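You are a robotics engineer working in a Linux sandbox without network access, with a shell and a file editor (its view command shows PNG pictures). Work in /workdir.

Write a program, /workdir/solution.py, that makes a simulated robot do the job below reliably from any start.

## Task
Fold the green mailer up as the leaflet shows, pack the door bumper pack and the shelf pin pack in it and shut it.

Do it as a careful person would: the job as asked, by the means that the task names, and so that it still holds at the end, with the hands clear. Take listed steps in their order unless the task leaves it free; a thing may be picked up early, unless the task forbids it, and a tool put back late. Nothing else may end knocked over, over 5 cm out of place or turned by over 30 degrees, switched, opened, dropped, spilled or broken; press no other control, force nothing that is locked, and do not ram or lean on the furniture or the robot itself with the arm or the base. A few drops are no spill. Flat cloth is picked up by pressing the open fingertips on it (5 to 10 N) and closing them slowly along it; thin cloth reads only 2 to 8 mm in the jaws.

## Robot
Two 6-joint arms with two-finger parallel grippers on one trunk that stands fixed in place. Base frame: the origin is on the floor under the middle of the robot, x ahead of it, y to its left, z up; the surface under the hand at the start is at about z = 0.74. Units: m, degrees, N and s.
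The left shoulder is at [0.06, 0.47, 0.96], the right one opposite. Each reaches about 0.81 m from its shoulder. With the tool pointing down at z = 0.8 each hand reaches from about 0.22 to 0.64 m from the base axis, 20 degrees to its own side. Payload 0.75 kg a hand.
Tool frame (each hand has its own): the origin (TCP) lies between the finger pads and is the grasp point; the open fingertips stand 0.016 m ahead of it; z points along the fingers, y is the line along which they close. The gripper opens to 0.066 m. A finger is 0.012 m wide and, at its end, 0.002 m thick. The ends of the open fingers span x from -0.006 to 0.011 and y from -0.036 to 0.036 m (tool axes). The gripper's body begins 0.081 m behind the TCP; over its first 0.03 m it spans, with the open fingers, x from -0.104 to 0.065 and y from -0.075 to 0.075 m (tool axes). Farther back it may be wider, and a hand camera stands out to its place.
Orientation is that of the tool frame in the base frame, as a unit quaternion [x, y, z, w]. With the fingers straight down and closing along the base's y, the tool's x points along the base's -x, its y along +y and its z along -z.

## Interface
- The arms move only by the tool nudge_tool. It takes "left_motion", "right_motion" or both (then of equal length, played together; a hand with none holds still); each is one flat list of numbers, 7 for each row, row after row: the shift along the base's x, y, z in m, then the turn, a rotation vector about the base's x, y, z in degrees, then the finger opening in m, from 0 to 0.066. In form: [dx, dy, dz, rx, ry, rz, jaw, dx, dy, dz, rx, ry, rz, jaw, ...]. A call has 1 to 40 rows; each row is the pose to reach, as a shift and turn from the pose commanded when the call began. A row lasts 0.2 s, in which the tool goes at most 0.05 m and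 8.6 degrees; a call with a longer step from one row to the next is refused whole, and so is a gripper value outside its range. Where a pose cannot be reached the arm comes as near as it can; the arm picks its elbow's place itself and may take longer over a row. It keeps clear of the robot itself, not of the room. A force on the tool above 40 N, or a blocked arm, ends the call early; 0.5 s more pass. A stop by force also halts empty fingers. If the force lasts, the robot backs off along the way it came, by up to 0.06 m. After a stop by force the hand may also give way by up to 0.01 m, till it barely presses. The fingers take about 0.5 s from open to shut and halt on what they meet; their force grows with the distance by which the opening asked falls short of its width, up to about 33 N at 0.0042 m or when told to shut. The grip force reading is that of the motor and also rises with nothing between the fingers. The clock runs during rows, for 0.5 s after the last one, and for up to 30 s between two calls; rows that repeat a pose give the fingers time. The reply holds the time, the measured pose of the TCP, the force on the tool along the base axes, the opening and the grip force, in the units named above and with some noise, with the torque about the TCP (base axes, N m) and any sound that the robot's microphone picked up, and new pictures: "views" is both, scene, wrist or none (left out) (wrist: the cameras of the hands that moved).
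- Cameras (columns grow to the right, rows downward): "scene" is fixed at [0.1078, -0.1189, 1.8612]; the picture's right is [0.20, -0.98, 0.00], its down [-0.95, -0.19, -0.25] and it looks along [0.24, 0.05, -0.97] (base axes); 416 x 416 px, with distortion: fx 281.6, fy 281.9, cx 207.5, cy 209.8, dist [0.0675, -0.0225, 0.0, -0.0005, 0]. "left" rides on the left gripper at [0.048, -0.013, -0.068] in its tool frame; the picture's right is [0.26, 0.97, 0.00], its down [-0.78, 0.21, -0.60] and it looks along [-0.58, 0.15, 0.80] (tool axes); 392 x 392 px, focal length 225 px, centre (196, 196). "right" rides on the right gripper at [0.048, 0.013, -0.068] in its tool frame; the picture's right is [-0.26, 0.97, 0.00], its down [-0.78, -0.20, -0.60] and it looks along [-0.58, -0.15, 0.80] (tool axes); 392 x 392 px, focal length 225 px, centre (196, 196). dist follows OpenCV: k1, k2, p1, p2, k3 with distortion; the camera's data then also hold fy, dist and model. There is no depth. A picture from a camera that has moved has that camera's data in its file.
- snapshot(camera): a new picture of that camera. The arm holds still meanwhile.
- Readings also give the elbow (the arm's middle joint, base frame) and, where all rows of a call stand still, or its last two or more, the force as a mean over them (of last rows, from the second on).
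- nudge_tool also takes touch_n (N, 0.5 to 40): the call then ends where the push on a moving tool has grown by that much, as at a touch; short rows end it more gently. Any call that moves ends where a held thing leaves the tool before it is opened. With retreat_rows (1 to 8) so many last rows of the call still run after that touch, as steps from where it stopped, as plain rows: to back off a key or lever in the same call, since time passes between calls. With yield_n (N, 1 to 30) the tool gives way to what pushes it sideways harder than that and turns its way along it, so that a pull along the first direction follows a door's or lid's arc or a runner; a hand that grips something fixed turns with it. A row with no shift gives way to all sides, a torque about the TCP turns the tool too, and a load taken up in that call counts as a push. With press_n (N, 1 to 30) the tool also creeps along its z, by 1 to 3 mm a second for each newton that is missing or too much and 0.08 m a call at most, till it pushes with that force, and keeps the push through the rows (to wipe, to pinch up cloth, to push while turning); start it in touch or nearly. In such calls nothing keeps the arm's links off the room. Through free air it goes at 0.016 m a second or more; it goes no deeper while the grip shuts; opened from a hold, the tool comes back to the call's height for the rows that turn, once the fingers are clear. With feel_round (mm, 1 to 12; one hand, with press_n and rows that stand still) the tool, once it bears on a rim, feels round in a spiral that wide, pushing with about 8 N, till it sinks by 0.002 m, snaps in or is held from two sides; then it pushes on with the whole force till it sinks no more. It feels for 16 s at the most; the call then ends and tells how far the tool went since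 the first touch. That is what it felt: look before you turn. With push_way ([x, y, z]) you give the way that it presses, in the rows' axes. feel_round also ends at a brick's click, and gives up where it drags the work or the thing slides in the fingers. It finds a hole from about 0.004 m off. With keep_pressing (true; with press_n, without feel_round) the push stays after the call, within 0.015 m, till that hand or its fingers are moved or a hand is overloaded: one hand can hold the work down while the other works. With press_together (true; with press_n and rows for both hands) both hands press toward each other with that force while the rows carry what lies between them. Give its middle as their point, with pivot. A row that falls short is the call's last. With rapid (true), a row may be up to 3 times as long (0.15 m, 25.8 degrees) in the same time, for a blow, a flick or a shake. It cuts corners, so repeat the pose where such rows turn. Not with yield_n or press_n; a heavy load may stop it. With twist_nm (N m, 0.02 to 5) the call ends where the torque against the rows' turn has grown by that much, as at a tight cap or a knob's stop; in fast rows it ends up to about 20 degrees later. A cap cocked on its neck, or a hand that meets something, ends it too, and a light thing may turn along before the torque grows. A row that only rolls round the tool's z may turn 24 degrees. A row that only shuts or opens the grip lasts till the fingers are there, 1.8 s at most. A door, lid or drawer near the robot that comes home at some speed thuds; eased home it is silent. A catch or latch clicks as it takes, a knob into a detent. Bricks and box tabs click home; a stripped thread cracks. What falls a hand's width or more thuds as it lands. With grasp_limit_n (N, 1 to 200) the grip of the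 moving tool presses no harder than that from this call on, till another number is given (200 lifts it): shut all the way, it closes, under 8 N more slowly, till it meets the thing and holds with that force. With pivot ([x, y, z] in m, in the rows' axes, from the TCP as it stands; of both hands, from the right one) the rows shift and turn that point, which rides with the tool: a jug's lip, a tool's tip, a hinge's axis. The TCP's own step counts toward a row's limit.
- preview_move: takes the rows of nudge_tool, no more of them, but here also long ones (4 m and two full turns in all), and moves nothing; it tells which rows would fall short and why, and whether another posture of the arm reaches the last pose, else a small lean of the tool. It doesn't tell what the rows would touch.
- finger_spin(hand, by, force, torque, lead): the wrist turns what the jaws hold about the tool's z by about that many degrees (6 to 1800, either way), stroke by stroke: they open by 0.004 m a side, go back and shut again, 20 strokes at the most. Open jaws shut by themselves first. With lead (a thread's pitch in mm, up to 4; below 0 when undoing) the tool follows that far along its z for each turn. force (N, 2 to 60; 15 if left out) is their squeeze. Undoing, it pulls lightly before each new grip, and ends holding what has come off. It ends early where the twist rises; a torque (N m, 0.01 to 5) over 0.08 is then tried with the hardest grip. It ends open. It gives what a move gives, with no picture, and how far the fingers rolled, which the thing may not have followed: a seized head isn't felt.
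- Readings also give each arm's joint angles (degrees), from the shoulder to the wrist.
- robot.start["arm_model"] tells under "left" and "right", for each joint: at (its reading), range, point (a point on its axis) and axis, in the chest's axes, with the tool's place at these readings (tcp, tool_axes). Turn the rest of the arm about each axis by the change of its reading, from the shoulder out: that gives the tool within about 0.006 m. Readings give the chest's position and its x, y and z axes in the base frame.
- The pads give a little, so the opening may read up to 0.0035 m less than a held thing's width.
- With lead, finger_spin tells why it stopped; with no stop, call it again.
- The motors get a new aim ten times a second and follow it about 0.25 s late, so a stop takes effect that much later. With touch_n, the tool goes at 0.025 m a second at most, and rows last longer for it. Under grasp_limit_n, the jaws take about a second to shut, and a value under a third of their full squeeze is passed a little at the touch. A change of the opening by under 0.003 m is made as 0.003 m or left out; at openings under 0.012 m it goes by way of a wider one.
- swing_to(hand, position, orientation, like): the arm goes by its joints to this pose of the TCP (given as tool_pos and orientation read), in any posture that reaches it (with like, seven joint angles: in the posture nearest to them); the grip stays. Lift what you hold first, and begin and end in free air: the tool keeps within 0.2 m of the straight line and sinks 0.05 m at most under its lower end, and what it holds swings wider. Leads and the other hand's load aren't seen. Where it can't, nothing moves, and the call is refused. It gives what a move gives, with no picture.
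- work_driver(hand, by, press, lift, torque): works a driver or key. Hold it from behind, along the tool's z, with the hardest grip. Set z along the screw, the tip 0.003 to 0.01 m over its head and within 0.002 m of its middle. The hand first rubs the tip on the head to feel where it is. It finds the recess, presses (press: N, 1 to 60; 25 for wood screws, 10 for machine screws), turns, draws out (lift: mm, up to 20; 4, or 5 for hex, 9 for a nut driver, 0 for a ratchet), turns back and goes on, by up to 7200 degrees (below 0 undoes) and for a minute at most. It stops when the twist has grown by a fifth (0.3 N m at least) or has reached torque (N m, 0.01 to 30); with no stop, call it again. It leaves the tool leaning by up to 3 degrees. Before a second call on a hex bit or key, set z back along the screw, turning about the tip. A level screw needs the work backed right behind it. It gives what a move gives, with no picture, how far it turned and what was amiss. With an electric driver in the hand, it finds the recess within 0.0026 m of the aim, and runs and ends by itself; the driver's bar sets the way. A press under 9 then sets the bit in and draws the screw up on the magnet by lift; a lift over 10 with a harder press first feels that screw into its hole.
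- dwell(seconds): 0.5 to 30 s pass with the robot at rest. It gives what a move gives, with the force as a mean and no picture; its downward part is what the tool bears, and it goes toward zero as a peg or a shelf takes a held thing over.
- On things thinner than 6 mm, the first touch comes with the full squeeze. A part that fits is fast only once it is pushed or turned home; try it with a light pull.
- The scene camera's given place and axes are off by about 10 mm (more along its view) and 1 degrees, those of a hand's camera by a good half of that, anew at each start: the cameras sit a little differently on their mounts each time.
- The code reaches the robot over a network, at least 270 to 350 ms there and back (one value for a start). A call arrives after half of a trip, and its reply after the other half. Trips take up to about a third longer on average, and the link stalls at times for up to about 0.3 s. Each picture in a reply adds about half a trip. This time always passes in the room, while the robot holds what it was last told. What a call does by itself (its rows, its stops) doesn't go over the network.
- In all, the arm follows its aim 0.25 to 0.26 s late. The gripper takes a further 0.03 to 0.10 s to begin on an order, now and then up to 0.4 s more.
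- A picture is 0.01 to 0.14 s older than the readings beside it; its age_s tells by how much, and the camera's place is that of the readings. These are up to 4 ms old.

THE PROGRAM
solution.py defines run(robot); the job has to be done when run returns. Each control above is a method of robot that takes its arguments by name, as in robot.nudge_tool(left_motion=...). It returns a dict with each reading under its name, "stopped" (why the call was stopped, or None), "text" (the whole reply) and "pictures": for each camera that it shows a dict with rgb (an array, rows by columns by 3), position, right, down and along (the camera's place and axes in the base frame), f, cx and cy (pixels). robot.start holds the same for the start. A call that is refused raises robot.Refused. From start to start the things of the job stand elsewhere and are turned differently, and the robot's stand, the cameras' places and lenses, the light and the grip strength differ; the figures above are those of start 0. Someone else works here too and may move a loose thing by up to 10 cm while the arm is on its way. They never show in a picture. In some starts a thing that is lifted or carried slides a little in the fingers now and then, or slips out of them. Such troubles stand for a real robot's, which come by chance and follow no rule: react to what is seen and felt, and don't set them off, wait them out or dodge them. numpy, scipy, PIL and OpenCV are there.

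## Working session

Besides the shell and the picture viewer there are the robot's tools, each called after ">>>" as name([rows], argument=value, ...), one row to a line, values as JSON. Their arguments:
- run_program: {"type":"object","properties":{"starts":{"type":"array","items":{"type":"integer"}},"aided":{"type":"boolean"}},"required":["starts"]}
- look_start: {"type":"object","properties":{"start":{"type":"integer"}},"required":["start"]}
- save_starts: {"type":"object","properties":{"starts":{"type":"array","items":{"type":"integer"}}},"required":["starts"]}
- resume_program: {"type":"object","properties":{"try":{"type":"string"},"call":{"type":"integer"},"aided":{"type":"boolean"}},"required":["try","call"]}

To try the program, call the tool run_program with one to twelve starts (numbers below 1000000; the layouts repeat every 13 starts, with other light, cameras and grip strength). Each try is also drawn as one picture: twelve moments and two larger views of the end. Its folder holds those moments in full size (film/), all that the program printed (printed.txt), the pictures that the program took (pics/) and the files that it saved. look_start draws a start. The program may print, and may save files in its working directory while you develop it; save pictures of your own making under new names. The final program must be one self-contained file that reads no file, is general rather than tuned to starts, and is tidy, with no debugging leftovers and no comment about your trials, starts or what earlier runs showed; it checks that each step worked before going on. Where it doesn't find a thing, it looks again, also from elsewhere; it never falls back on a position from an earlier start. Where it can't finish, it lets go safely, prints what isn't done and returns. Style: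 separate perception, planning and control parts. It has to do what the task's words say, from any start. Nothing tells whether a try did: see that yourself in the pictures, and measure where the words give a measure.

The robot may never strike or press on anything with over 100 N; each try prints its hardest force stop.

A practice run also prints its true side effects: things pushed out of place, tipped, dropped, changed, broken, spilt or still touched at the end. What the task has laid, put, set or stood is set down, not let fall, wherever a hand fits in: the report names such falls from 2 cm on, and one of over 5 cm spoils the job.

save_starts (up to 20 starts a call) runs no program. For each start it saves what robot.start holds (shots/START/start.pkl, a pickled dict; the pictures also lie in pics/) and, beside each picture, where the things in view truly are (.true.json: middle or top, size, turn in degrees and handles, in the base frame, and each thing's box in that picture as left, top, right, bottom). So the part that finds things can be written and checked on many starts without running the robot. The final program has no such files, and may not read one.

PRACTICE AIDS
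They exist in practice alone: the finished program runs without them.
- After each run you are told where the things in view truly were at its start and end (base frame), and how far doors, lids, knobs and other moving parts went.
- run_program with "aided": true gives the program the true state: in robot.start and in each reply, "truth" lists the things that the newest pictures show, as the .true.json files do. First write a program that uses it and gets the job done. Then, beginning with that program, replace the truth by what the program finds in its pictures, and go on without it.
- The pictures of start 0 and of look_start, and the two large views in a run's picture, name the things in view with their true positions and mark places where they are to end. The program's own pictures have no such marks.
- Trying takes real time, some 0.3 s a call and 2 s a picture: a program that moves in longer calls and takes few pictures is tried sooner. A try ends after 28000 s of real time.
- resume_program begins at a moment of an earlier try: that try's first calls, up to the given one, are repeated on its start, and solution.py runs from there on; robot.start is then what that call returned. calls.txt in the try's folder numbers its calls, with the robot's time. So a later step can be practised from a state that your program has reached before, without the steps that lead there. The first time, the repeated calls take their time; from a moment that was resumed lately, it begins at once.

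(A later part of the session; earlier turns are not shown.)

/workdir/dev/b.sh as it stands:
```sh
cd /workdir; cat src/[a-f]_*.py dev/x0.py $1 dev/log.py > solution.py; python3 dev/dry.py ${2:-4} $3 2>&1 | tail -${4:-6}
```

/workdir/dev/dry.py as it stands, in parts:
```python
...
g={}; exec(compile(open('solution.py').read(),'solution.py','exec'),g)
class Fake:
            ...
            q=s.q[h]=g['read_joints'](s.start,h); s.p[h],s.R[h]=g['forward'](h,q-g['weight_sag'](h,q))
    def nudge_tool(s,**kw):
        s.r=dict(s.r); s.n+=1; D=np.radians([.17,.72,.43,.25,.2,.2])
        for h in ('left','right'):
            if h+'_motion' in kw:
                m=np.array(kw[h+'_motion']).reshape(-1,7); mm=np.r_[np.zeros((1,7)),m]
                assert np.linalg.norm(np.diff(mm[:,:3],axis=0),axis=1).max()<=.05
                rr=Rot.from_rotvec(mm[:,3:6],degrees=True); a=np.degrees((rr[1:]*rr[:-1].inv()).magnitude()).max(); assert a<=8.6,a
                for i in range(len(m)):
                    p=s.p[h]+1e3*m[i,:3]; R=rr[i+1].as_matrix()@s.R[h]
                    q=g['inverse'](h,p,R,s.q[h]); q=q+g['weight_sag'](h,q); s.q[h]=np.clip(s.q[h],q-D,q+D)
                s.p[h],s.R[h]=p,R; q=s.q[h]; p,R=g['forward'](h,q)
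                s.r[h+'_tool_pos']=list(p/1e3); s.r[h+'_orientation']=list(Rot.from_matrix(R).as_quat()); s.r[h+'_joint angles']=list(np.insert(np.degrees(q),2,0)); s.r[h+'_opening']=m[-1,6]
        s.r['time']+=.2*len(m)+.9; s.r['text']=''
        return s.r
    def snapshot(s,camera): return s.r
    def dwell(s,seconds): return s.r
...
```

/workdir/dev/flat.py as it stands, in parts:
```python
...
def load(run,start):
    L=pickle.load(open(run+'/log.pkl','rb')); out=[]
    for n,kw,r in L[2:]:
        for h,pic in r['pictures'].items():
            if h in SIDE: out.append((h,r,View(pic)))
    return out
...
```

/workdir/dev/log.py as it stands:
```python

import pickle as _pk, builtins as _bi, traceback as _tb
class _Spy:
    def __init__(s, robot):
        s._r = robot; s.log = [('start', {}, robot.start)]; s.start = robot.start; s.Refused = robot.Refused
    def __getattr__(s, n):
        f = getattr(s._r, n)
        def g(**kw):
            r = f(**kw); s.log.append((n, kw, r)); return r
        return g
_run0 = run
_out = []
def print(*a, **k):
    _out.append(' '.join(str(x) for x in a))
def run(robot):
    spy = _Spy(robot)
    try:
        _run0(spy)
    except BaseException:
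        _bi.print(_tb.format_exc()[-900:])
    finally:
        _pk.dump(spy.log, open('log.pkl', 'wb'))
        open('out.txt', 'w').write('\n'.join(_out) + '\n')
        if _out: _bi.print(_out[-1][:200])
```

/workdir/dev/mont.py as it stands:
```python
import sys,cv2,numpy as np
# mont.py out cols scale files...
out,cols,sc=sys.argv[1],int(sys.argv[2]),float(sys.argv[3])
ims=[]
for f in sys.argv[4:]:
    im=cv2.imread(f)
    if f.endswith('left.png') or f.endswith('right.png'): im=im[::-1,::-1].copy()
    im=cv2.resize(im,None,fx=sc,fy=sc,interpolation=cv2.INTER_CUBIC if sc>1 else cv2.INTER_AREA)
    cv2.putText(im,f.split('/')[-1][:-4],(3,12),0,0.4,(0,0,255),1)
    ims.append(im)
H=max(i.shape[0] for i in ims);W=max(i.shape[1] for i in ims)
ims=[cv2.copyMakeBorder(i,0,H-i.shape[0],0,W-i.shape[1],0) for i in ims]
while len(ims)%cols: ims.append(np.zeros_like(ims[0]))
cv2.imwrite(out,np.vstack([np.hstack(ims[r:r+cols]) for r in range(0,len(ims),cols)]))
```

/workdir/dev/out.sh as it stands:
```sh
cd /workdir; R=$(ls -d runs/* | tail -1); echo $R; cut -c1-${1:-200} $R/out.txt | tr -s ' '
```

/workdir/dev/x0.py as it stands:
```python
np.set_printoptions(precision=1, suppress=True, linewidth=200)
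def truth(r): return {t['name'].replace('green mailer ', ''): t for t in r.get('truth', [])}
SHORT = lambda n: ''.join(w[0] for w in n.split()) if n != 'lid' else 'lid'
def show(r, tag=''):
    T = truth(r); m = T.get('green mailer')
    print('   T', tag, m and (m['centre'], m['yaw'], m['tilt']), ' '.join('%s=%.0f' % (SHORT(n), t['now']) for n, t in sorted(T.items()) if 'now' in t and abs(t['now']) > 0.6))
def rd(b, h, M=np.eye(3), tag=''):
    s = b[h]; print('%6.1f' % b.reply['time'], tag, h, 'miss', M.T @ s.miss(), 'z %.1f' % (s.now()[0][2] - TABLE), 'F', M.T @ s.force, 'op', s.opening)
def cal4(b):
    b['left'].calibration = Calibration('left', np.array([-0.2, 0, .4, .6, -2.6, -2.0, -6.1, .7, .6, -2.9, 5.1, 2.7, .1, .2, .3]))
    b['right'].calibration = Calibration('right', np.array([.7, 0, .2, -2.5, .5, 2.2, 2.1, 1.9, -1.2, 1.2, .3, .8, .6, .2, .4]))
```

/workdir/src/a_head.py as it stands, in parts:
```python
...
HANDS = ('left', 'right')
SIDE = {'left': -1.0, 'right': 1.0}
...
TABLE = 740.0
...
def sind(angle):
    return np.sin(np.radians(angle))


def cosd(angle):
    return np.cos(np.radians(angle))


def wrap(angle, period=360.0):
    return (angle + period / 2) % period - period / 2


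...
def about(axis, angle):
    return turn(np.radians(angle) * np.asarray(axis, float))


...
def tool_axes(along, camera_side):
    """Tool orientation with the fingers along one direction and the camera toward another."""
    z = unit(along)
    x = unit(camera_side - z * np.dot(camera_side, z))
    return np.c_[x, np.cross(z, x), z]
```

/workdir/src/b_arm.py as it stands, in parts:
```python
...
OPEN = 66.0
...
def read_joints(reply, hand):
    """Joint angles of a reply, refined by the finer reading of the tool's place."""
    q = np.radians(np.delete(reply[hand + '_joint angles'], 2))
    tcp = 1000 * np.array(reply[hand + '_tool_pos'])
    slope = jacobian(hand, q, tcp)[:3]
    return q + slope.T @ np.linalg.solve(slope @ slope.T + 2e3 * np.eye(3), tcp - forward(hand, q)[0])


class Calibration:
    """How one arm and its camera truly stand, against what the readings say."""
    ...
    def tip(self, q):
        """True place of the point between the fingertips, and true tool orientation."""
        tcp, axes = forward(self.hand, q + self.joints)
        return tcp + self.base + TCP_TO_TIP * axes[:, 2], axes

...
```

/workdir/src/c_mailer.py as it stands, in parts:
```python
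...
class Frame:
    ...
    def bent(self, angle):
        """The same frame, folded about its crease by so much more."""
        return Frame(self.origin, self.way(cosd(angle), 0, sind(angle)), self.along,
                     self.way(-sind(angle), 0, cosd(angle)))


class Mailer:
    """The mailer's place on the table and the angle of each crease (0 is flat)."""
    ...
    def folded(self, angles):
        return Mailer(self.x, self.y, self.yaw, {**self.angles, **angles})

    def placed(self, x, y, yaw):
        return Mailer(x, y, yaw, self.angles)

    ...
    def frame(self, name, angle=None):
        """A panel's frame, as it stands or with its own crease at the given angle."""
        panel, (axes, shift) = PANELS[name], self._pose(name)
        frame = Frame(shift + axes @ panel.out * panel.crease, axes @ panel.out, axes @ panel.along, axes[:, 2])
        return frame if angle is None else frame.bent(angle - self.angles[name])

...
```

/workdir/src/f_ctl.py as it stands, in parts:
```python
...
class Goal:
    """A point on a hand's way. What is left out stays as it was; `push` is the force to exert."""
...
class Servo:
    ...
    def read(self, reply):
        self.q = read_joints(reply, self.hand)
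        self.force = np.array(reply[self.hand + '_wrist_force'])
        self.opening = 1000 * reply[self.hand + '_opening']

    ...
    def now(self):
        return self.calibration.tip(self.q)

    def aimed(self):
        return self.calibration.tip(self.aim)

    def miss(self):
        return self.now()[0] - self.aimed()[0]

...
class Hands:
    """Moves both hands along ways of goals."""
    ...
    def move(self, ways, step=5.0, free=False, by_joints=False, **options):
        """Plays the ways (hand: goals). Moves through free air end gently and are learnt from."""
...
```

View /workdir/v/m.png

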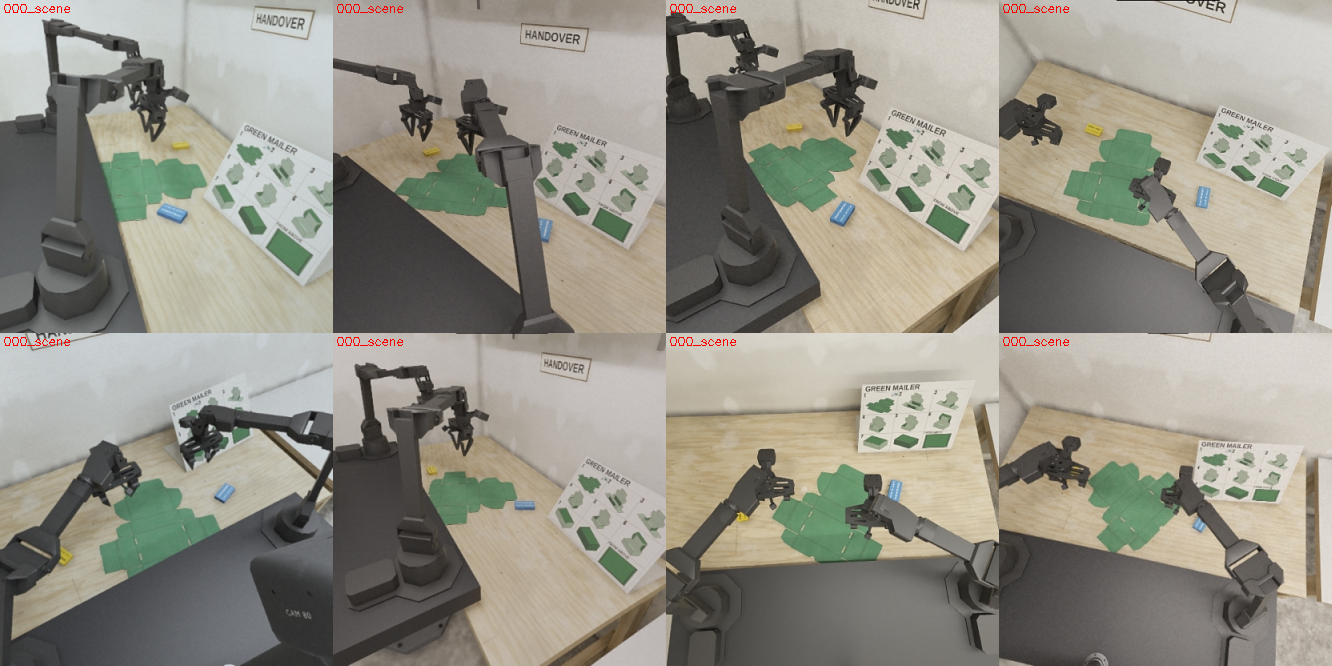

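```bash
cd /workdir; cat > dev/j.py <<'EOF'
WORK = (385.0, 70.0, -80.0)
PARK = {'left': np.array([330.0, 430.0, TABLE]), 'right': np.array([370.0, -310.0, TABLE])}
HOME = {'left': Goal(np.array([340.0, 330.0, 930.0]), tool_axes(-Z, -X)), 'right': Goal(np.array([360.0, -200.0, 930.0]), tool_axes(-Z, -X))}
PACKS = {'right': 'door bumper pack', 'left': 'shelf pin pack'}
TN = lambda n: n + ' wall' if n.split()[-1] in ('front', 'back', 'outer', 'inner') else n.replace('tuck', 'tuck flap').replace('top', 'wall top').replace('wing', 'lid wing')
AB = lambda n: ''.join(w[0] for w in n.split()) if ' ' in n else n


class Job:
    def __init__(s, robot, angles=None):
        s.r, s.b = robot, Hands(robot); cal4(s.b)
        s.m, s.T = Mailer(*WORK, angles), {}
        s.take(robot.start)

    def take(s, reply):
        T = truth(reply); s.T.update(T); m = s.m
        if 'green mailer' in T:
            t = T['green mailer']; m = m.placed(1e3 * t['centre'][0], 1e3 * t['centre'][1], t['yaw']); s.tilt = t['tilt']
        s.seen = [n for n in CREASES if TN(n) in T]
        m = m.folded({n: T[TN(n)]['now'] for n in s.seen})
        ks = [n for n in ('front', 'back', 'left outer', 'right outer') if n in s.seen]
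        if ks and 'green mailer' in T:
            e = least_squares(lambda p: np.r_[np.concatenate([m.placed(*p).frame(n).origin[:2] - 1e3 * np.array(T[TN(n)]['pivot'][:2]) for n in ks]), p[0] - m.x, p[1] - m.y, p[2] - m.yaw], [m.x, m.y, m.yaw]).x
            m = m.placed(*e)
        s.m = m

    def say(s, tag, hand=None, look=False):
        if look: s.look(None)
        else: s.take(s.b.reply)
        m = s.m; M = np.array([m.right, m.back, Z])
        print('%.0f' % s.b.reply['time'], tag, '@%.0f %.0f %.1f' % (m.x, m.y, m.yaw) + (' TILT%d' % s.tilt if s.tilt else ''), ' '.join('%s=%.0f' % (AB(n), m[n]) for n in s.seen if abs(m[n]) > 1.5),
              *([] if hand is None else ['miss', M @ s.b[hand].miss(), 'F', M @ s.b[hand].force, 'op %.1f' % s.b[hand].opening]), s.b.reply['text'].split('sound')[1][:40] if 'sound' in s.b.reply['text'] else '')

    def look(s, tag='look', cams=('scene', 'left', 'right')):
        seen = set()
        for c in cams: s.take(s.r.snapshot(camera=c)); seen |= set(s.seen)
        s.seen = [n for n in CREASES if n in seen]
        if tag: print(tag, '@%.1f %.1f %.1f' % (s.m.x, s.m.y, s.m.yaw), ' '.join('%s=%.0f' % (AB(n), s.m[n]) for n in s.seen if abs(s.m[n]) > 1.5))

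    def travel(s, ways, **o):
        s.b.move(ways, 30, free=True, by_joints=True, **o)

    def up(s, hands, height=60, **o):
        s.b.move({h: [Goal(push=0 * Z), Goal(s.b[h].aimed()[0] + height * Z)] for h in hands}, 20, free=True, **o)

    def home(s, hands=HANDS, **o):
        s.travel({h: [Goal(HOME[h].tip, HOME[h].axes, OPEN)] for h in hands}, **o)

    def land(s, goals, above=100):
        s.travel({h: [Goal(g.tip + above * Z, g.axes, g.jaw)] for h, g in goals.items()})
        for dz, step in ((25, 20), (7, 6)): s.b.move({h: [Goal(g.tip + dz * Z)] for h, g in goals.items()}, step, free=True)

    def press(s, goals, force=24, above=100):
        s.land(goals, above)
        s.b.move({h: [Goal(g.tip), Goal(push=-force * Z)] for h, g in goals.items()}, 4)

    def park(s):
        G, P = {}, {}
        for h, n in PACKS.items():
            t = s.T[n]; a = wrap(t['yaw'] - 180 - 30 * SIDE[h], 180) + 180 + 30 * SIDE[h]
            G[h] = Goal(np.r_[1e3 * np.array(t['centre'][:2]), TABLE + 4], tool_axes(-Z, about(Z, a) @ X), OPEN)
        s.travel({h: [Goal(g.tip + 120 * Z, g.axes, OPEN)] for h, g in G.items()}, views='wrist')
        s.b.move({h: [Goal(g.tip + 30 * Z)] for h, g in G.items()}, 20, free=True)
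        s.b.move({h: [Goal(g.tip)] for h, g in G.items()}, 8, free=True)
        s.b.move({h: [Goal(jaw=0)] + [Goal()] * 5 for h in G}, grasp_limit_n=10); print('grip', [s.b[h].opening for h in G])
        s.b.move({h: [Goal(g.tip + 25 * Z), Goal(PARK[h] + 29 * Z, tool_axes(-Z, -X))] for h, g in G.items()}, 15, views='wrist')
        s.b.move({h: [Goal(PARK[h] + 4 * Z), Goal(), Goal(jaw=OPEN), Goal(), Goal()] for h in G}, 6)
        s.up(HANDS, 120, grasp_limit_n=200)

    def drag(s, to=WORK):
        m = s.m
        G = lambda k: {h: Goal(k.at(90 * SIDE[h], 40, 3), tool_axes(-Z + 0.4 * SIDE[h] * Y, -X), 0) for h in HANDS}
        s.press(G(m), 8); s.say('pressed', 'left')
        a, e = np.array([m.x, m.y, m.yaw]), np.array(to)
        ks = [G(m.placed(*(a + t * (e - a)))) for t in np.linspace(0, 1, 12)[1:]]
        s.b.move({h: [k[h] for k in ks] for h in HANDS}, 20, views='wrist'); s.say('dragged', 'left')
        s.up(HANDS, 120); s.look()

    def scoop(s, h, name, along, length, hinge=None, lean=17, over=11, top=60, cam=None):
        f = s.m.frame(name, 0); cam = -f.along if cam is None else cam
        R = tool_axes(-Z * cosd(lean) - f.out * sind(lean), cam); out = R[:, 1] * np.sign(R[:, 1] @ f.out)
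        at = lambda a, rad: f.bent(a).at(rad, along) + (2.5 * sind(lean) - 1.5) * Z - 33 * out
        p = at(0, length + 6)
        s.land({h: Goal(p, R, OPEN)}, 80)
        s.b.move({h: [Goal(p), Goal(push=-3 * Z), Goal()]}, 2)
        s.b.move({h: [Goal(at(0, length - over)), Goal()]}, 2)
        s.b.move({h: [Goal(at(a, length - over), push=0 * Z) for a in np.arange(4, top + 1, 4)]}, 12, views='wrist'); s.say('scoop ' + name, h)

    def back(s):
        m = s.m
        s.press({'right': Goal(m.at(-10, -35, 3), tool_axes(m.way(-.5, .3, -.83), m.way(1, 1.5)), 0)}); s.look()
        s.scoop('left', 'left wing', 203, 54.3, top=52); m = s.m
        def pinch(th, ph, al, tilt, off=0.0, out=8, jaw=None):
            f = m.folded({'back': th, 'lid': ph, 'left wing': al}).frame('left wing')
            return Goal(f.at(out, 200, off), tool_axes(f.way(-cosd(tilt), -sind(tilt)), -f.along), jaw)
        s.b.move({'left': [pinch(3, 0, 42, 0, 29, 30), pinch(3, 0, 42, 0, 29, 12)]}, 6, views='wrist'); s.say('ready', 'left')
        s.b.move({'left': [pinch(3, 0, 42, 0, j / 2 - 2, 12, j) for j in (55, 44, 33, 22, 11)] + [pinch(3, 0, 42, 0, 0, 12, 0), Goal(), Goal()]}, 8, views='wrist'); s.say('pinched', 'left')
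        last = (3, 0, 42, 0)
        for k in ((20, 3, 35, 5), (45, 5, 10, 12), (70, 0, -10, 15), (85, -35, -10, 18), (120, -55, 0, 22), (140, -63, 0, 24), (158, -70, 0, 25), (125, -55, 0, 22), (92, -40, 0, 18)):
            s.b.move({'left': [pinch(*(np.array(last) + t * (np.array(k) - last)), out=12) for t in np.linspace(0, 1, 7)[1:]]}, 8, views='both'); s.say(k, 'left'); last = k
            if k[0] == 158: s.r.dwell(seconds=5)
        s.b.move({'left': [Goal(jaw=OPEN), Goal(), Goal(), pinch(*last, out=80)]}, 15); s.look()
        s.up(['right'], 60); s.home(); s.look()
EOF
cat > dev/e13.py <<'EOF'
def run(robot):
    j = Job(robot)
    if not j.T:
        j.T = {'door bumper pack': dict(centre=[.454, -.21], yaw=110), 'shelf pin pack': dict(centre=[.48, .357], yaw=-172)}; j.m = Mailer(334, 38, -94.4); j.tilt = 0
    j.look(); j.park(); j.drag()
    if not j.seen: j.m = Mailer(*WORK)
    j.back()
EOF
sed -i 's#cat src/\[a-f\]_\*.py dev/x0.py \$1#cat src/[a-f]_*.py dev/x0.py dev/j.py $1#' dev/b.sh; sh dev/b.sh dev/e13.py 4 v 30
```

```text
dry ok 38 calls 120 s
look @334.0 38.0 -94.4 
grip [np.float64(0.0), np.float64(0.0)]
37 pressed @334 38 -94.4  miss [-3.2 -3.9 -6.2] F [-0.6  0.1  0.1] op 0.0 
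40 dragged @334 38 -94.4  miss [-2.7 -4.  -6. ] F [-0.6  0.1  0.1] op 0.0 
look @334.0 38.0 -94.4 
look @385.0 70.0 -80.0 
74 scoop left wing @385 70 -80.0  miss [ 0. -0. -0.] F [-0.6  0.2  0.1] op 66.0 
77 ready @385 70 -80.0  miss [ 0. -0. -0.] F [-0.6  0.2  0.1] op 66.0 
79 pinched @385 70 -80.0  miss [0. 0. 0.] F [-0.6  0.2  0.1] op 0.0 
81 (20, 3, 35, 5) @385 70 -80.0  miss [ 0. -0.  0.] F [-0.6  0.2  0.1] op 0.0 
84 (45, 5, 10, 12) @385 70 -80.0  miss [0. 0. 0.] F [-0.6  0.2  0.1] op 0.0 
88 (70, 0, -10, 15) @385 70 -80.0  miss [ 0.  -0.1  0.1] F [-0.6  0.2  0.1] op 0.0 
90 (85, -35, -10, 18) @385 70 -80.0  miss [0. 0. 0.] F [-0.6  0.2  0.1] op 0.0 
93 (120, -55, 0, 22) @385 70 -80.0  miss [ 0.  -0.1  0. ] F [-0.6  0.2  0.1] op 0.0 
95 (140, -63, 0, 24) @385 70 -80.0  miss [ 0.  -0.1  0. ] F [-0.6  0.2  0.1] op 0.0 
97 (158, -70, 0, 25) @385 70 -80.0  miss [-0.  -0.1  0. ] F [-0.6  0.2  0.1] op 0.0 
101 (125, -55, 0, 22) @385 70 -80.0  miss [0. 0. 0.] F [-0.6  0.2  0.1] op 0.0 
104 (92, -40, 0, 18) @385 70 -80.0  miss [0. 0. 0.] F [-0.6  0.2  0.1] op 0.0 
look @385.0 70.0 -80.0 
look @385.0 70.0 -80.0 
```

>>> run_program(starts=[4], aided=true)

```text
start 4: the program ran to its end; ended at 136 s after 54 calls; force stops 0; side effects: none; picture: runs/019_start4/film.png
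truly, at the start (base frame, m): green mailer middle [0.334, 0.038, 0.741], turned -94.0 degrees; door bumper pack middle [0.454, -0.21, 0.749], turned 110.0 degrees; green mailer inside top [0.338, 0.038, 0.743], turned -94.0 degrees; shelf pin pack middle [0.48, 0.357, 0.749], turned -172.0 degrees; green mailer right outer wall middle [0.323, -0.097, 0.741], turned to 0.0 degrees (shut 90.0, open 0.0); green mailer right wall top middle [0.321, -0.131, 0.741], turned to 0.0 degrees (shut 90.0, open 0.0); green mailer right back ear middle [0.418, -0.098, 0.741], turned to 0.0 degrees (shut 90.0, open 0.0); green mailer right inner wall middle [0.318, -0.166, 0.741], turned to 0.0 degrees (shut 90.0, open 0.0); green mailer right front ear middle [0.23, -0.083, 0.741], turned to -0.0 degrees (shut 90.0, open 0.0); green mailer back wall middle [0.429, 0.031, 0.741], turned to -0.0 degrees (shut 90.0, open 0.0); green mailer front wall middle [0.239, 0.045, 0.741], turned to 0.0 degrees (shut 90.0, open 0.0); green mailer left wall top middle [0.347, 0.207, 0.741], turned to 0.0 degrees (shut 90.0, open 0.0); green mailer right lid wing middle [0.515, -0.092, 0.741], turned to 0.0 degrees (shut 90.0, open 0.0); green mailer left inner wall middle [0.349, 0.241, 0.741], turned to 0.0 degrees (shut 90.0, open 0.0); green mailer left outer wall middle [0.344, 0.173, 0.741], turned to 0.0 degrees (shut 90.0, open 0.0); green mailer lid middle [0.523, 0.023, 0.741], turned to -0.0 degrees (shut 90.0, open 0.0)
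truly, at the end (base frame, m): green mailer middle [0.378, 0.071, 0.742], turned -86.0 degrees; door bumper pack middle [0.367, -0.31, 0.749], turned 0.0 degrees; green mailer inside top [0.382, 0.071, 0.743], turned -86.0 degrees; shelf pin pack middle [0.328, 0.43, 0.749], turned -180.0 degrees; green mailer left inner wall middle [0.364, 0.274, 0.742], turned to -0.0 degrees (shut 90.0, open 0.0); green mailer right inner wall middle [0.392, -0.133, 0.742], turned to -0.0 degrees (shut 90.0, open 0.0); green mailer left wall top middle [0.366, 0.24, 0.742], turned to -0.0 degrees (shut 90.0, open 0.0); green mailer right wall top middle [0.39, -0.099, 0.742], turned to -0.0 degrees (shut 90.0, open 0.0); green mailer left outer wall middle [0.369, 0.205, 0.742], turned to 0.0 degrees (shut 90.0, open 0.0); green mailer right outer wall middle [0.387, -0.064, 0.742], turned to 0.0 degrees (shut 90.0, open 0.0); green mailer right front ear middle [0.293, -0.064, 0.742], turned to 0.0 degrees (shut 90.0, open 0.0); green mailer left front ear middle [0.275, 0.192, 0.742], turned to 0.0 degrees (shut 90.0, open 0.0); green mailer left back ear middle [0.463, 0.205, 0.742], turned to 0.0 degrees (shut 90.0, open 0.0); green mailer right back ear middle [0.481, -0.051, 0.742], turned to 0.0 degrees (shut 90.0, open 0.0); green mailer left lid wing middle [0.56, 0.199, 0.742], turned to 0.4 degrees (shut 90.0, open 0.0); green mailer front wall middle [0.283, 0.064, 0.742], turned to 0.0 degrees (shut 90.0, open 0.0)
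truly, parts that move: green mailer right outer wall turns from 90 (shut) to 0 (open) degrees: 0 at the start, 0 to 0 on the way, 0 at the end; green mailer right wall top turns from 90 (shut) to 0 (open) degrees: 0 at the start, 0 to 0 on the way, -0 at the end; green mailer right back ear turns from 90 (shut) to 0 (open) degrees: 0 at the start, 0 to 0 on the way, 0 at the end; green mailer right inner wall turns from 90 (shut) to 0 (open) degrees: 0 at the start, 0 to 0 on the way, -0 at the end; green mailer right front ear turns from 90 (shut) to 0 (open) degrees: -0 at the start, -0 to -0 on the way, 0 at the end; green mailer back wall turns from 90 (shut) to 0 (open) degrees: -0 at the start, -0 to -0 on the way, -0 at the end; green mailer front wall turns from 90 (shut) to 0 (open) degrees: 0 at the start, 0 to 0 on the way, 0 at the end; green mailer left wall top turns from 90 (shut) to 0 (open) degrees: 0 at the start, 0 to 0 on the way, -0 at the end
look @378.0 70.9 -86.0
```

```bash
cd /workdir; sh dev/out.sh
```

```text
runs/019_start4
look @333.8 38.0 -94.4 
grip [48.800000000000004, 44.4]
38 pressed @334 38 -94.4 miss [-0.9 0.5 -0.3] F [3.9 3.1 5.5] op 0.0 
41 dragged @378 73 -86.1 miss [-1.7 -0.3 0.6] F [-0.9 -1.7 -1.1] op 0.0 
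look @379.0 72.9 -86.1 
look @378.0 71.2 -86.1 
78 scoop left wing @378 71 -86.1 miss [-2.6 -0.2 -3.1] F [-2.6 -4.5 -0.8] op 65.8 
81 ready @378 71 -86.1 miss [-0.4 1.7 2.6] F [-2.4 -3.9 1.3] op 65.8 
84 pinched @378 71 -86.1 miss [-0.4 0.1 0.8] F [ 0.2 -0.6 1.6] op 0.0 
86 (20, 3, 35, 5) @378 70 -86.1 miss [-0.2 0.7 0.8] F [ 0.7 4.8 -3.3] op 0.0 
90 (45, 5, 10, 12) @378 70 -86.1 miss [-0.4 -0.9 0.5] F [-0.3 -3.5 2. ] op 0.0 
93 (70, 0, -10, 15) @378 70 -86.1 miss [ 0.2 -0.1 -0.5] F [ 0.8 -1.5 -2.7] op 0.0 
96 (85, -35, -10, 18) @378 70 -86.1 miss [ 0.1 -0.5 1.3] F [-0.6 -4.1 1.5] op 0.0 
99 (120, -55, 0, 22) @378 70 -86.1 miss [-0.6 0.8 1.8] F [ 0.1 2.8 -2.7] op 0.0 
101 (140, -63, 0, 24) @378 70 -86.1 miss [-0.9 0.4 2.5] F [ 0.3 4.6 -2.1] op 0.0 
104 (158, -70, 0, 25) @378 70 -86.1 miss [-1.2 1.2 1.8] F [ 1.3 2.5 -3.3] op 0.0 
113 (125, -55, 0, 22) @378 70 -86.1 miss [ 0.2 -2.2 0.3] F [-1.3 -3.6 1.5] op 0.0 
117 (92, -40, 0, 18) @378 70 -86.1 miss [-0.6 -3.5 -0.5] F [-1.6 -2.8 1.2] op 0.0 
look @378.0 70.2 -86.1 
look @378.0 70.9 -86.0 
```

```bash
cd /workdir; R=runs/019_start4; cat $R/calls.txt | tr '\n' ';' | sed 's/nudge_tool//g;s/snapshot/S/g'; ls $R/pics | grep png | tr '\n' ' '; python3 - <<'EOF'
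exec(open('dev/chk.py').read())
import pickle
L=pickle.load(open('runs/019_start4/log.pkl','rb'))
cal=Calibration('left', np.array([-0.2, 0, .4, .6, -2.6, -2.0, -6.1, .7, .6, -2.9, 5.1, 2.7, .1, .2, .3]))
m=Mailer(378,71,-86.1)
for i,(n,kw,r) in enumerate(L):
    if n=='nudge_tool' and 24<i<36:
        p,R=cal.tip(read_joints(r,'left')); o=R[:,1]*np.sign(R[:,1]@-m.right); d=p+33*o-m.at(); M=np.array([-m.right,m.back,Z]); print(i,M@d,M@r['left_wrist_force'])
EOF
```

```text
1 0.2 s S;2 0.7 s S;3 1.1 s S;4 8.0 s ;5 10.5 s ;6 12.6 s ;7 14.6 s ;8 20.3 s ;9 23.4 s ;10 26.0 s ;11 32.1 s ;12 34.2 s ;13 36.3 s ;14 37.9 s ;15 41.0 s ;16 44.1 s ;17 44.5 s S;18 44.9 s S;19 45.4 s S;20 52.6 s ;21 54.6 s ;22 56.7 s ;23 59.3 s ;24 59.6 s S;25 60.0 s S;26 60.5 s S;27 66.1 s ;28 67.9 s ;29 69.8 s ;30 72.0 s ;31 74.8 s ;32 78.3 s ;33 81.3 s ;34 83.8 s ;35 86.0 s ;36 89.6 s ;37 93.2 s ;38 95.5 s ;39 99.1 s ;40 101.4 s ;41 103.7 s ;42 109.8 s dwell;43 113.1 s ;44 116.7 s ;45 119.8 s ;46 120.2 s S;47 120.7 s S;48 121.2 s S;49 124.3 s ;50 133.3 s ;51 134.9 s ;52 135.3 s S;53 135.7 s S;54 136.2 s S;000_left.png 000_right.png 000_scene.png 001_scene.png 002_left.png 003_right.png 004_left.png 004_right.png 010_left.png 010_right.png 021_left.png 021_right.png 024_scene.png 025_left.png 026_right.png 033_scene.png 034_left.png 035_right.png 043_left.png 045_left.png 046_left.png 048_left.png 048_scene.png 049_left.png 049_scene.png 050_left.png 050_scene.png 051_left.png 051_scene.png 052_left.png 052_scene.png 053_left.png 053_scene.png 054_left.png 054_scene.png 057_left.png 057_scene.png 058_left.png 058_scene.png 060_scene.png 061_left.png 062_right.png 067_scene.png 068_left.png 069_right.png 27 [152.8 203.6  82.8] [ 2.7 -5.8  0.1]
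28 [153.2 202.3  25.7] [ 0.8 -2.6  0.9]
29 [151.2 203.4   9. ] [ 2.6 -4.6  1.5]
30 [153.7 203.5  -0.7] [-0.1  0.5  5.6]
31 [146.2 205.2  -0.7] [ 6.2 -8.1  3.5]
32 [121.6 202.5  31.6] [ 2.6 -4.5 -0.8]
33 [103.6 201.1  16.2] [ 2.4 -3.9  1.3]
34 [123.  200.8  -7.2] [-0.2 -0.6  1.6]
35 [120.7 198.8  33.8] [-0.7  4.8 -3.3]
```

```bash
cd /workdir; R=runs/019_start4; python3 dev/mont.py v/m.png 3 1 $R/pics/{034_left,043_left,045_left}.png; for r in 016 017; do cut -c1-150 runs/${r}_start4/out.txt | head -20; done; cat dev/e10.py
```

```text
  11.3  right miss [ 2.6 -0.7 -0.7] z 2.3 F [-5.   2.4 18.9] op 0.0
== left back ear 55 22 1
down finger u 7.1 z 1.1 F [-0.9 -0.8  5.1] 
in finger u -1.2 z 1.1 F [ 9.1 -3.8  7.2] 
22 finger u -16.0 z 18.7 F [-1.1  2.9 -2.5] 
released finger u 10.5 z 28.5 F [-1.2  3.  -2.6] 
== left back ear 40 22 1
down finger u 7.0 z 0.6 F [ 0.7 -0.9  5.1] 
in finger u -2.2 z 0.7 F [12.  -6.1  7.6] 
22 finger u -14.3 z 16.8 F [-0.5 -0.9 -2.4] lbe=1
released finger u 9.5 z 26.8 F [-1.7  3.3 -3.7] lbe=1
== left back ear 12 8 0
down finger u 6.4 z -0.4 F [-0.6 -0.4  7.6] lbe=1
in finger u 1.0 z -0.5 F [ 5.7 -4.6  5.8] lbe=1
22 finger u -4.4 z 15.8 F [ 2.7 -0.7 -3.6] lbe=17
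released finger u 8.5 z 28.0 F [-2.   4.8 -1.5] lbe=1
== left back ear 12 14 0
down finger u 6.4 z -0.4 F [-2.1  0.5  7.9] lbe=1
in finger u -2.4 z -0.3 F [ 7.7 -6.3  6.3] lbe=1
22 finger u -4.3 z 12.9 F [ 4.  -1.  -2.1] lbe=15
28 scoop 60 miss [13.9  5.9  1.4] F [ 7.4 -4.1  5.1] lbe=49
30 released miss [0.1 1.8 0.4] F [0.  0.3 1.8] lbe=21
36 90 miss [ 2.5  0.7 -1. ] F [ 1.2 -3.7  0.1] lbe=84
39 released miss [-1.1  0.  -0.7] F [-0.9  2.9 -2.7] lbe=42
46 120 miss [ 2.8  2.  -1.2] F [ 3.  -2.7  1.5] lbe=114
50 released miss [-0.3  1.8 -1.2] F [-1.6  3.6 -2.7] lbe=58
57 150 miss [-0.   1.9  0.4] F [ 2.1 -3.3  0.8] lbe=145
61 released miss [ 0.2  0.6 -2.1] F [-1.   4.1 -2. ] lbe=75
70 168 miss [0.3 0.8 3. ] F [ 2.  -3.2  1.7] lbe=161
74 released miss [-0.2  0.7 -0.4] F [-1.6  3.  -2.7] lbe=85
0 later miss [-0.2  0.7 -0.4] F [-1.6  3.  -2.7] lbe=85
114 scoop 60 miss [ 2.1 -0.4 -1.9] F [ 1.8 -2.3  0.4] lbe=85
118 released miss [-0.6 -0.8 -0.8] F [-0.8  0.2  1.6] lbe=85
124 90 miss [ 1.2  0.  -0.9] F [ 1.9 -2.2  1.2] lbe=85
127 released miss [1.  1.1 1.2] F [-0.9  2.  -2.9] lbe=85
134 110 miss [ 1.3 -0.9 -0. ] F [ 1.7 -2.5  0.8] lbe=85
137 released miss [-0.3  1.4  0.9] F [-1.1  3.  -2.9] lbe=85
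0 later miss [-0.3  1.4  0.9] F [-1.1  3.  -2.9] lbe=85
def run(robot):
    b = Hands(robot); cal4(b)
    M = about(Z, -94.4); c = np.array([333.75, 37.93, 740])
    U0, V, _ = M.T
    variants = [(55, 22, 1), (40, 22, 1), (12, 8, 0), (12, 14, 0), (22, 12, 0), (5, 10, 0)]
    for h in ('left',):
        o = OTHER[h]; U = U0 * SIDE[h]; W = lambda u, v, w: c + u * U + v * V + w * Z
        RL = tool_axes(-Z + 0.4 * U, -V); tipL = W(-10, 20, 3)
        b.move({o: [Goal(tipL + 120 * Z - 50 * U, RL, 0)], h: [Goal(W(170, 90, 120), tool_axes(-Z - .3 * U, -V), 66)]}, 30, free=True, by_joints=True)
        for dz in (40, 10): b.move({o: [Goal(tipL + dz * Z)]}, 20, free=True)
        b.move({o: [Goal(tipL), Goal(push=-24 * Z)]}, 4); rd(b, o, M)
        for name, hinge, L, vv in (('back ear', 99.9, 60.4, 92), ('inner wall', 170, 64, 0), ('front ear', 99.9, 60.4, -85)):
          while variants:
            lean, over, ram = variants.pop(0); print('==', h, name, lean, over, ram)
            R = tool_axes(-Z * cosd(lean) - U * sind(lean), -V); out = R[:, 1] * np.sign(R[:, 1] @ U)
            def at(phi, rad, dz=0.0):
                d = U * cosd(phi) + Z * sind(phi)
                return W(hinge, vv, 2.5 * sind(lean) + dz) + d * rad - 33 * out
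            p = at(0, L + 6)
            b.move({h: [Goal(p + 60 * Z, R)]}, 30, free=True, by_joints=True)
            b.move({h: [Goal(p + 20 * Z, R)]}, 20, free=True)
            b.move({h: [Goal(p + 6 * Z)]}, 5, free=True)
            def say(t):
                pp, RR = b[h].now(); f = pp + 33 * RR[:, 1] * np.sign(RR[:, 1] @ U) - c
                print(t, 'finger u %.1f z %.1f' % (f @ U - hinge - L, f[2]), 'F', np.array([U, V, Z]) @ b[h].force, ' '.join('%s=%.0f' % (SHORT(n), t['now']) for n, t in sorted(truth(b.reply).items()) if abs(t.get('now', 0)) > 0.6))
            b.move({h: [Goal(p), Goal(push=-3 * Z), Goal()]}, 2); say('down')
            b.move({h: [Goal(at(0, L - over)), Goal()]}, 2, views='wrist'); say('in')
            for a0, a1 in ((0, 22),):
                b.move({h: [Goal(at(a, L - (12 if ram else over)), push=0 * Z) for a in np.linspace(a0, a1, 6)[1:]]}, views='wrist'); say(a1)
            b.move({h: [Goal(at(22, L + 15))]}, 4, views='wrist'); say('released')
            b.move({h: [Goal(at(0, L + 30, 80))]}, 20)
            if truth(b.reply).get(h + ' ' + name, {}).get('now', 0) + truth(b.reply).get(h + ' wall top', {}).get('now', 0) * (name != 'back ear') > 2.5: break
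        b.move({o: [Goal(push=0 * Z), Goal(tipL + 100 * Z - 50 * U)]}, 20)
```

View /workdir/v/m.png

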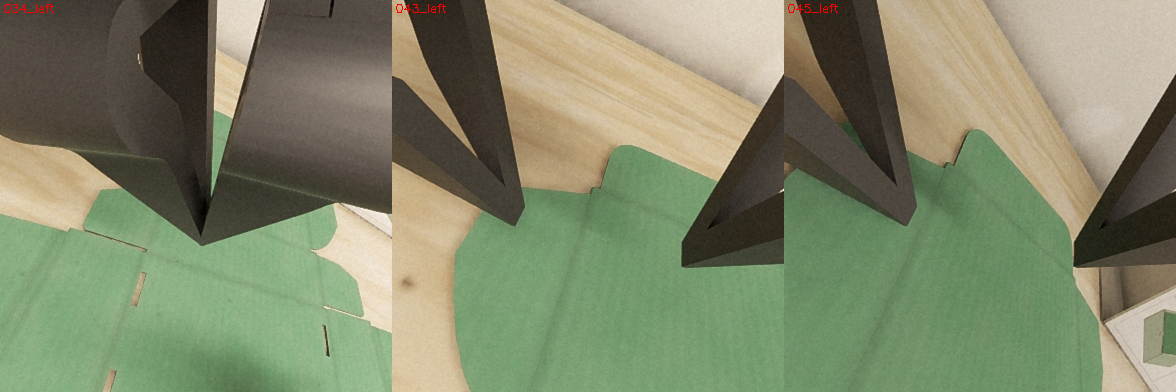

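```bash
cd /workdir
cat > dev/e14.py <<'EOF'
def run(robot):
    j = Job(robot); b = j.b; h = 'left'; j.tilt = 0
    j.look(cams=('scene', 'left'))
    for lean, down, over, lean1, roll in ((5, 3, 11, 5, 0), (5, 12, 14, 5, 0), (5, 12, 14, 22, 0), (5, 12, 14, 22, 12), (10, 12, 14, 22, -12), (17, 12, 18, 17, 0), (30, 12, 18, 30, 0), (5, 20, 20, 22, 0)):
        f = j.m.frame('left wing', 0); L = 54.3
        def G(out, up, ln, **k):
            R = about(f.out, roll) @ tool_axes(-Z * cosd(ln) - f.out * sind(ln), -f.along); o = R[:, 1] * np.sign(R[:, 1] @ f.out)
            return Goal(f.at(L + out, 203, up - 1.5 + 2.5 * sind(ln) + 6 * abs(sind(roll))) - 33 * o, R, **k)
        def say(t):
            p, R = b[h].now(); d = p + 33 * R[:, 1] * np.sign(R[:, 1] @ f.out) - f.at(L, 203, -1.5); j.take(b.reply); k = j.m.frame('left wing')
            return '%s(%.1f,%.1f) F%.0f,%.0f edge%.0f ' % (t, d @ f.out, d[2], b[h].force @ f.out, b[h].force[2], k.at(L, 203)[2] - 741.5)
        g = G(6, 0, lean, jaw=OPEN)
        j.travel({h: [Goal(g.tip + 25 * Z, g.axes, OPEN)]}); b.move({h: [G(6, 7, lean)]}, 6, free=True)
        b.move({h: [g, Goal(push=-down * Z), Goal()]}, 3); t = say('dn')
        b.move({h: [G(-over, 0, lean), Goal()]}, 3); t += say('in')
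        b.move({h: [Goal(push=0 * Z)] + [G(-over, 14 * s, lean + s * (lean1 - lean)) for s in (.25, .5, .75, 1)]}, 8, views='wrist'); t += say('up')
        b.move({h: [G(-over - 6, 14, lean1)] + [Goal()] * 8}, 3, views='wrist'); t += say('in2')
        b.move({h: [G(15, 14, lean1)]}, 8, views='wrist'); j.take(b.reply)
        print((lean, down, over, lean1, roll), t, '@%.0f %.0f %.1f' % (j.m.x, j.m.y, j.m.yaw), 'w%.1f b%.1f' % (j.m['left wing'], j.m['back']))
EOF
sh dev/b.sh dev/e14.py 4 v 3
```

```text
  File "solution.py", line 367, in path
    raise Trouble('the %s hand cannot reach %s' % (hand, np.round(end)))
Trouble: the left hand cannot reach [565. 223. 751.]
```

```bash
cd /workdir; sed -i 's/(5, 12, 14, 22, 12), (10, 12, 14, 22, -12)/(5, 12, 14, 22, -12), (10, 12, 14, 22, -12)/' dev/e14.py; sh dev/b.sh dev/e14.py 4 v 3
```

```text
(17, 12, 18, 17, 0) dn(11.4,-11.7) F1,0 edge0 in(-12.2,-12.5) F1,0 edge0 up(-18.0,14.7) F1,0 edge0 in2(-24.0,14.7) F1,0 edge0  @385 70 -80.0 w0.0 b0.0
(30, 12, 18, 30, 0) dn(11.4,-11.7) F1,0 edge0 in(-12.2,-12.4) F1,0 edge0 up(-18.0,15.3) F1,0 edge0 in2(-24.0,15.2) F1,0 edge0  @385 70 -80.0 w0.0 b0.0
(5, 20, 20, 22, 0) dn(13.7,-20.0) F1,0 edge0 in(-11.8,-21.1) F1,0 edge0 up(-20.0,14.9) F1,0 edge0 in2(-26.0,14.9) F1,0 edge0  @385 70 -80.0 w0.0 b0.0
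```

>>> resume_program(try="019_start4", call=26, aided=true)

```text
start 4: the program ran to its end; ended at 183 s after 51 calls; force stops 0; side effects: spares is still touched; picture: runs/020_start4/film.png
truly, at the start (base frame, m): green mailer middle [0.334, 0.038, 0.741], turned -94.0 degrees; door bumper pack middle [0.454, -0.21, 0.749], turned 110.0 degrees; green mailer inside top [0.338, 0.038, 0.743], turned -94.0 degrees; shelf pin pack middle [0.48, 0.357, 0.749], turned -172.0 degrees; green mailer right outer wall middle [0.323, -0.097, 0.741], turned to 0.0 degrees (shut 90.0, open 0.0); green mailer right wall top middle [0.321, -0.131, 0.741], turned to 0.0 degrees (shut 90.0, open 0.0); green mailer right back ear middle [0.418, -0.098, 0.741], turned to 0.0 degrees (shut 90.0, open 0.0); green mailer right inner wall middle [0.318, -0.166, 0.741], turned to 0.0 degrees (shut 90.0, open 0.0); green mailer right front ear middle [0.23, -0.083, 0.741], turned to -0.0 degrees (shut 90.0, open 0.0); green mailer back wall middle [0.429, 0.031, 0.741], turned to -0.0 degrees (shut 90.0, open 0.0); green mailer front wall middle [0.239, 0.045, 0.741], turned to 0.0 degrees (shut 90.0, open 0.0); green mailer left wall top middle [0.347, 0.207, 0.741], turned to 0.0 degrees (shut 90.0, open 0.0); green mailer right lid wing middle [0.515, -0.092, 0.741], turned to 0.0 degrees (shut 90.0, open 0.0); green mailer left inner wall middle [0.349, 0.241, 0.741], turned to 0.0 degrees (shut 90.0, open 0.0); green mailer left outer wall middle [0.344, 0.173, 0.741], turned to 0.0 degrees (shut 90.0, open 0.0); green mailer lid middle [0.523, 0.023, 0.741], turned to -0.0 degrees (shut 90.0, open 0.0)
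truly, at the end (base frame, m): green mailer middle [0.381, 0.064, 0.741], turned -92.0 degrees; door bumper pack middle [0.367, -0.31, 0.749], turned 0.0 degrees; green mailer inside top [0.385, 0.064, 0.743], turned -92.0 degrees; shelf pin pack middle [0.328, 0.43, 0.749], turned -180.0 degrees; green mailer left lid wing middle [0.575, 0.174, 0.742], turned to 0.7 degrees (shut 90.0, open 0.0); green mailer front wall middle [0.285, 0.067, 0.742], turned to 0.0 degrees (shut 90.0, open 0.0); green mailer left back ear middle [0.479, 0.19, 0.742], turned to 0.0 degrees (shut 90.0, open 0.0); green mailer back wall middle [0.476, 0.061, 0.741], turned to -0.0 degrees (shut 90.0, open 0.0); green mailer left front ear middle [0.29, 0.195, 0.742], turned to 0.0 degrees (shut 90.0, open 0.0); green mailer left outer wall middle [0.385, 0.199, 0.742], turned to 0.0 degrees (shut 90.0, open 0.0); green mailer right front ear middle [0.283, -0.062, 0.742], turned to 0.0 degrees (shut 90.0, open 0.0); green mailer right outer wall middle [0.377, -0.071, 0.742], turned to 0.1 degrees (shut 90.0, open 0.0); green mailer lid middle [0.57, 0.059, 0.741], turned to 0.0 degrees (shut 90.0, open 0.0); green mailer tuck flap middle [0.66, 0.056, 0.741], turned to -0.0 degrees (shut 90.0, open 0.0); green mailer left wall top middle [0.386, 0.234, 0.742], turned to -0.0 degrees (shut 90.0, open 0.0); green mailer right wall top middle [0.376, -0.106, 0.742], turned to -0.0 degrees (shut 90.0, open 0.0)
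truly, parts that move: green mailer right outer wall turns from 90 (shut) to 0 (open) degrees: 0 at the start, 0 to 0.1 on the way, 0.1 at the end; green mailer right wall top turns from 90 (shut) to 0 (open) degrees: 0 at the start, 0 to 0 on the way, -0 at the end; green mailer right back ear turns from 90 (shut) to 0 (open) degrees: 0 at the start, 0 to 0 on the way, 0 at the end; green mailer right inner wall turns from 90 (shut) to 0 (open) degrees: 0 at the start, 0 to 0 on the way, -0 at the end; green mailer right front ear turns from 90 (shut) to 0 (open) degrees: -0 at the start, -0 to -0 on the way, 0 at the end; green mailer back wall turns from 90 (shut) to 0 (open) degrees: -0 at the start, -0 to 2.4 on the way, -0 at the end; green mailer front wall turns from 90 (shut) to 0 (open) degrees: 0 at the start, 0 to 0 on the way, 0 at the end; green mailer left wall top turns from 90 (shut) to 0 (open) degrees: 0 at the start, 0 to 0 on the way, -0 at the end
Traceback (most recent call last):
  File "solution.py", line 566, in run
    _run0(spy)
    ~~~~~^^^^^
  File "solution.py", line 542, in run
    j.travel({h: [Goal(g.tip + 25 * Z, g.axes, OPEN)]}); b.move({h: [G(6, 7, lean)]}, 6, free=True)
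    ~~~~~~~~^^^^^^^^^^^^^^^^^^^^^^^^^^^^^^^^^^^^^^^^^^^
  File "solution.py", line 467, in travel
    s.b.move(ways, 30, free=True, by_joints=True, **o)
    ~~~~~~~~^^^^^^^^^^^^^^^^^^^^^^^^^^^^^^^^^^^^^^^^^^
  File "solution.py", line 382, in move
    paths = {hand: self.path(hand, goals, step, by_joints) for hand, goals in ways.items()}
                   ~~~~~~~~~^^^^^^^^^^^^^^^^^^^^^^^^^^^^^^
  File "solution.py", line 367, in path
    raise Trouble('the %s hand cannot reach %s' % (hand, np.round(end)))
<run_path>.Trouble: the left hand cannot reach [588. 177. 768.]

(30, 12, 18, 30, 0) dn(6.4,-0.5) F1,15 edge1 in(4.9,-0.4) F12,20 edge1 up(-4.1,10.3) F0,-4 edge11 in2(-4.4,10.5) F6,1 edge11  @381 64 -91.7 w0.7 b-0.0
```

```bash
cd /workdir; sh dev/out.sh
```

```text
runs/020_start4
look @378.0 71.0 -86.0 
(5, 3, 11, 5, 0) dn(5.8,-1.2) F-2,11 edge0 in(-1.3,-1.2) F8,4 edge0 up(-1.8,7.6) F2,-3 edge9 in2(-18.1,14.4) F3,1 edge1 @378 70 -86.2 w0.7 b-0.0
(5, 12, 14, 5, 0) dn(5.4,-1.1) F0,12 edge1 in(4.2,-1.4) F12,17 edge1 up(-1.8,5.9) F1,-3 edge8 in2(-22.0,13.5) F3,0 edge0 @378 69 -87.4 w0.3 b0.0
(5, 12, 14, 22, 0) dn(7.0,-1.3) F-0,12 edge0 in(6.2,-1.1) F12,18 edge0 up(-2.3,8.8) F-1,-3 edge10 in2(-21.2,14.5) F3,0 edge0 @379 68 -87.8 w0.4 b-0.0
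(5, 12, 14, 22, -12) dn(6.9,0.7) F1,11 edge0 in(6.8,0.1) F13,22 edge0 up(-5.1,13.2) F1,-4 edge13 in2(-6.0,13.2) F5,1 edge13 @379 67 -88.8 w0.7 b-0.0
(10, 12, 14, 22, -12) dn(5.8,1.1) F-3,11 edge1 in(5.7,0.4) F12,21 edge1 up(-4.8,11.3) F0,-3 edge11 in2(-5.9,13.7) F5,0 edge13 @380 66 -90.0 w0.8 b-0.0
(17, 12, 18, 17, 0) dn(7.7,-1.0) F-0,12 edge1 in(5.8,-1.0) F12,18 edge1 up(-3.5,10.9) F2,-4 edge12 in2(-5.6,11.1) F7,2 edge12 @380 65 -90.9 w1.0 b-0.0
(30, 12, 18, 30, 0) dn(6.4,-0.5) F1,15 edge1 in(4.9,-0.4) F12,20 edge1 up(-4.1,10.3) F0,-4 edge11 in2(-4.4,10.5) F6,1 edge11 @381 64 -91.7 w0.7 b-0.0
```

```bash
cd /workdir; R=runs/020_start4; ls $R/pics | grep left.png | tr '\n' ' '; python3 - <<'EOF'
import cv2,glob,numpy as np
fs=sorted(glob.glob('runs/020_start4/pics/*left.png'))[-21:]
ims=[cv2.resize(cv2.imread(f)[::-1,::-1][175:275,75:175],None,fx=2,fy=2,interpolation=cv2.INTER_CUBIC) for f in fs]
cv2.imwrite('v/m.png',np.vstack([np.hstack(ims[k::3]) for k in (0,1)]))
EOF
```

```text
038_left.png 045_left.png 046_left.png 048_left.png 054_left.png 056_left.png 057_left.png 064_left.png 065_left.png 066_left.png 073_left.png 074_left.png 076_left.png 082_left.png 083_left.png 085_left.png 091_left.png 092_left.png 094_left.png 100_left.png 101_left.png 102_left.png 
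```

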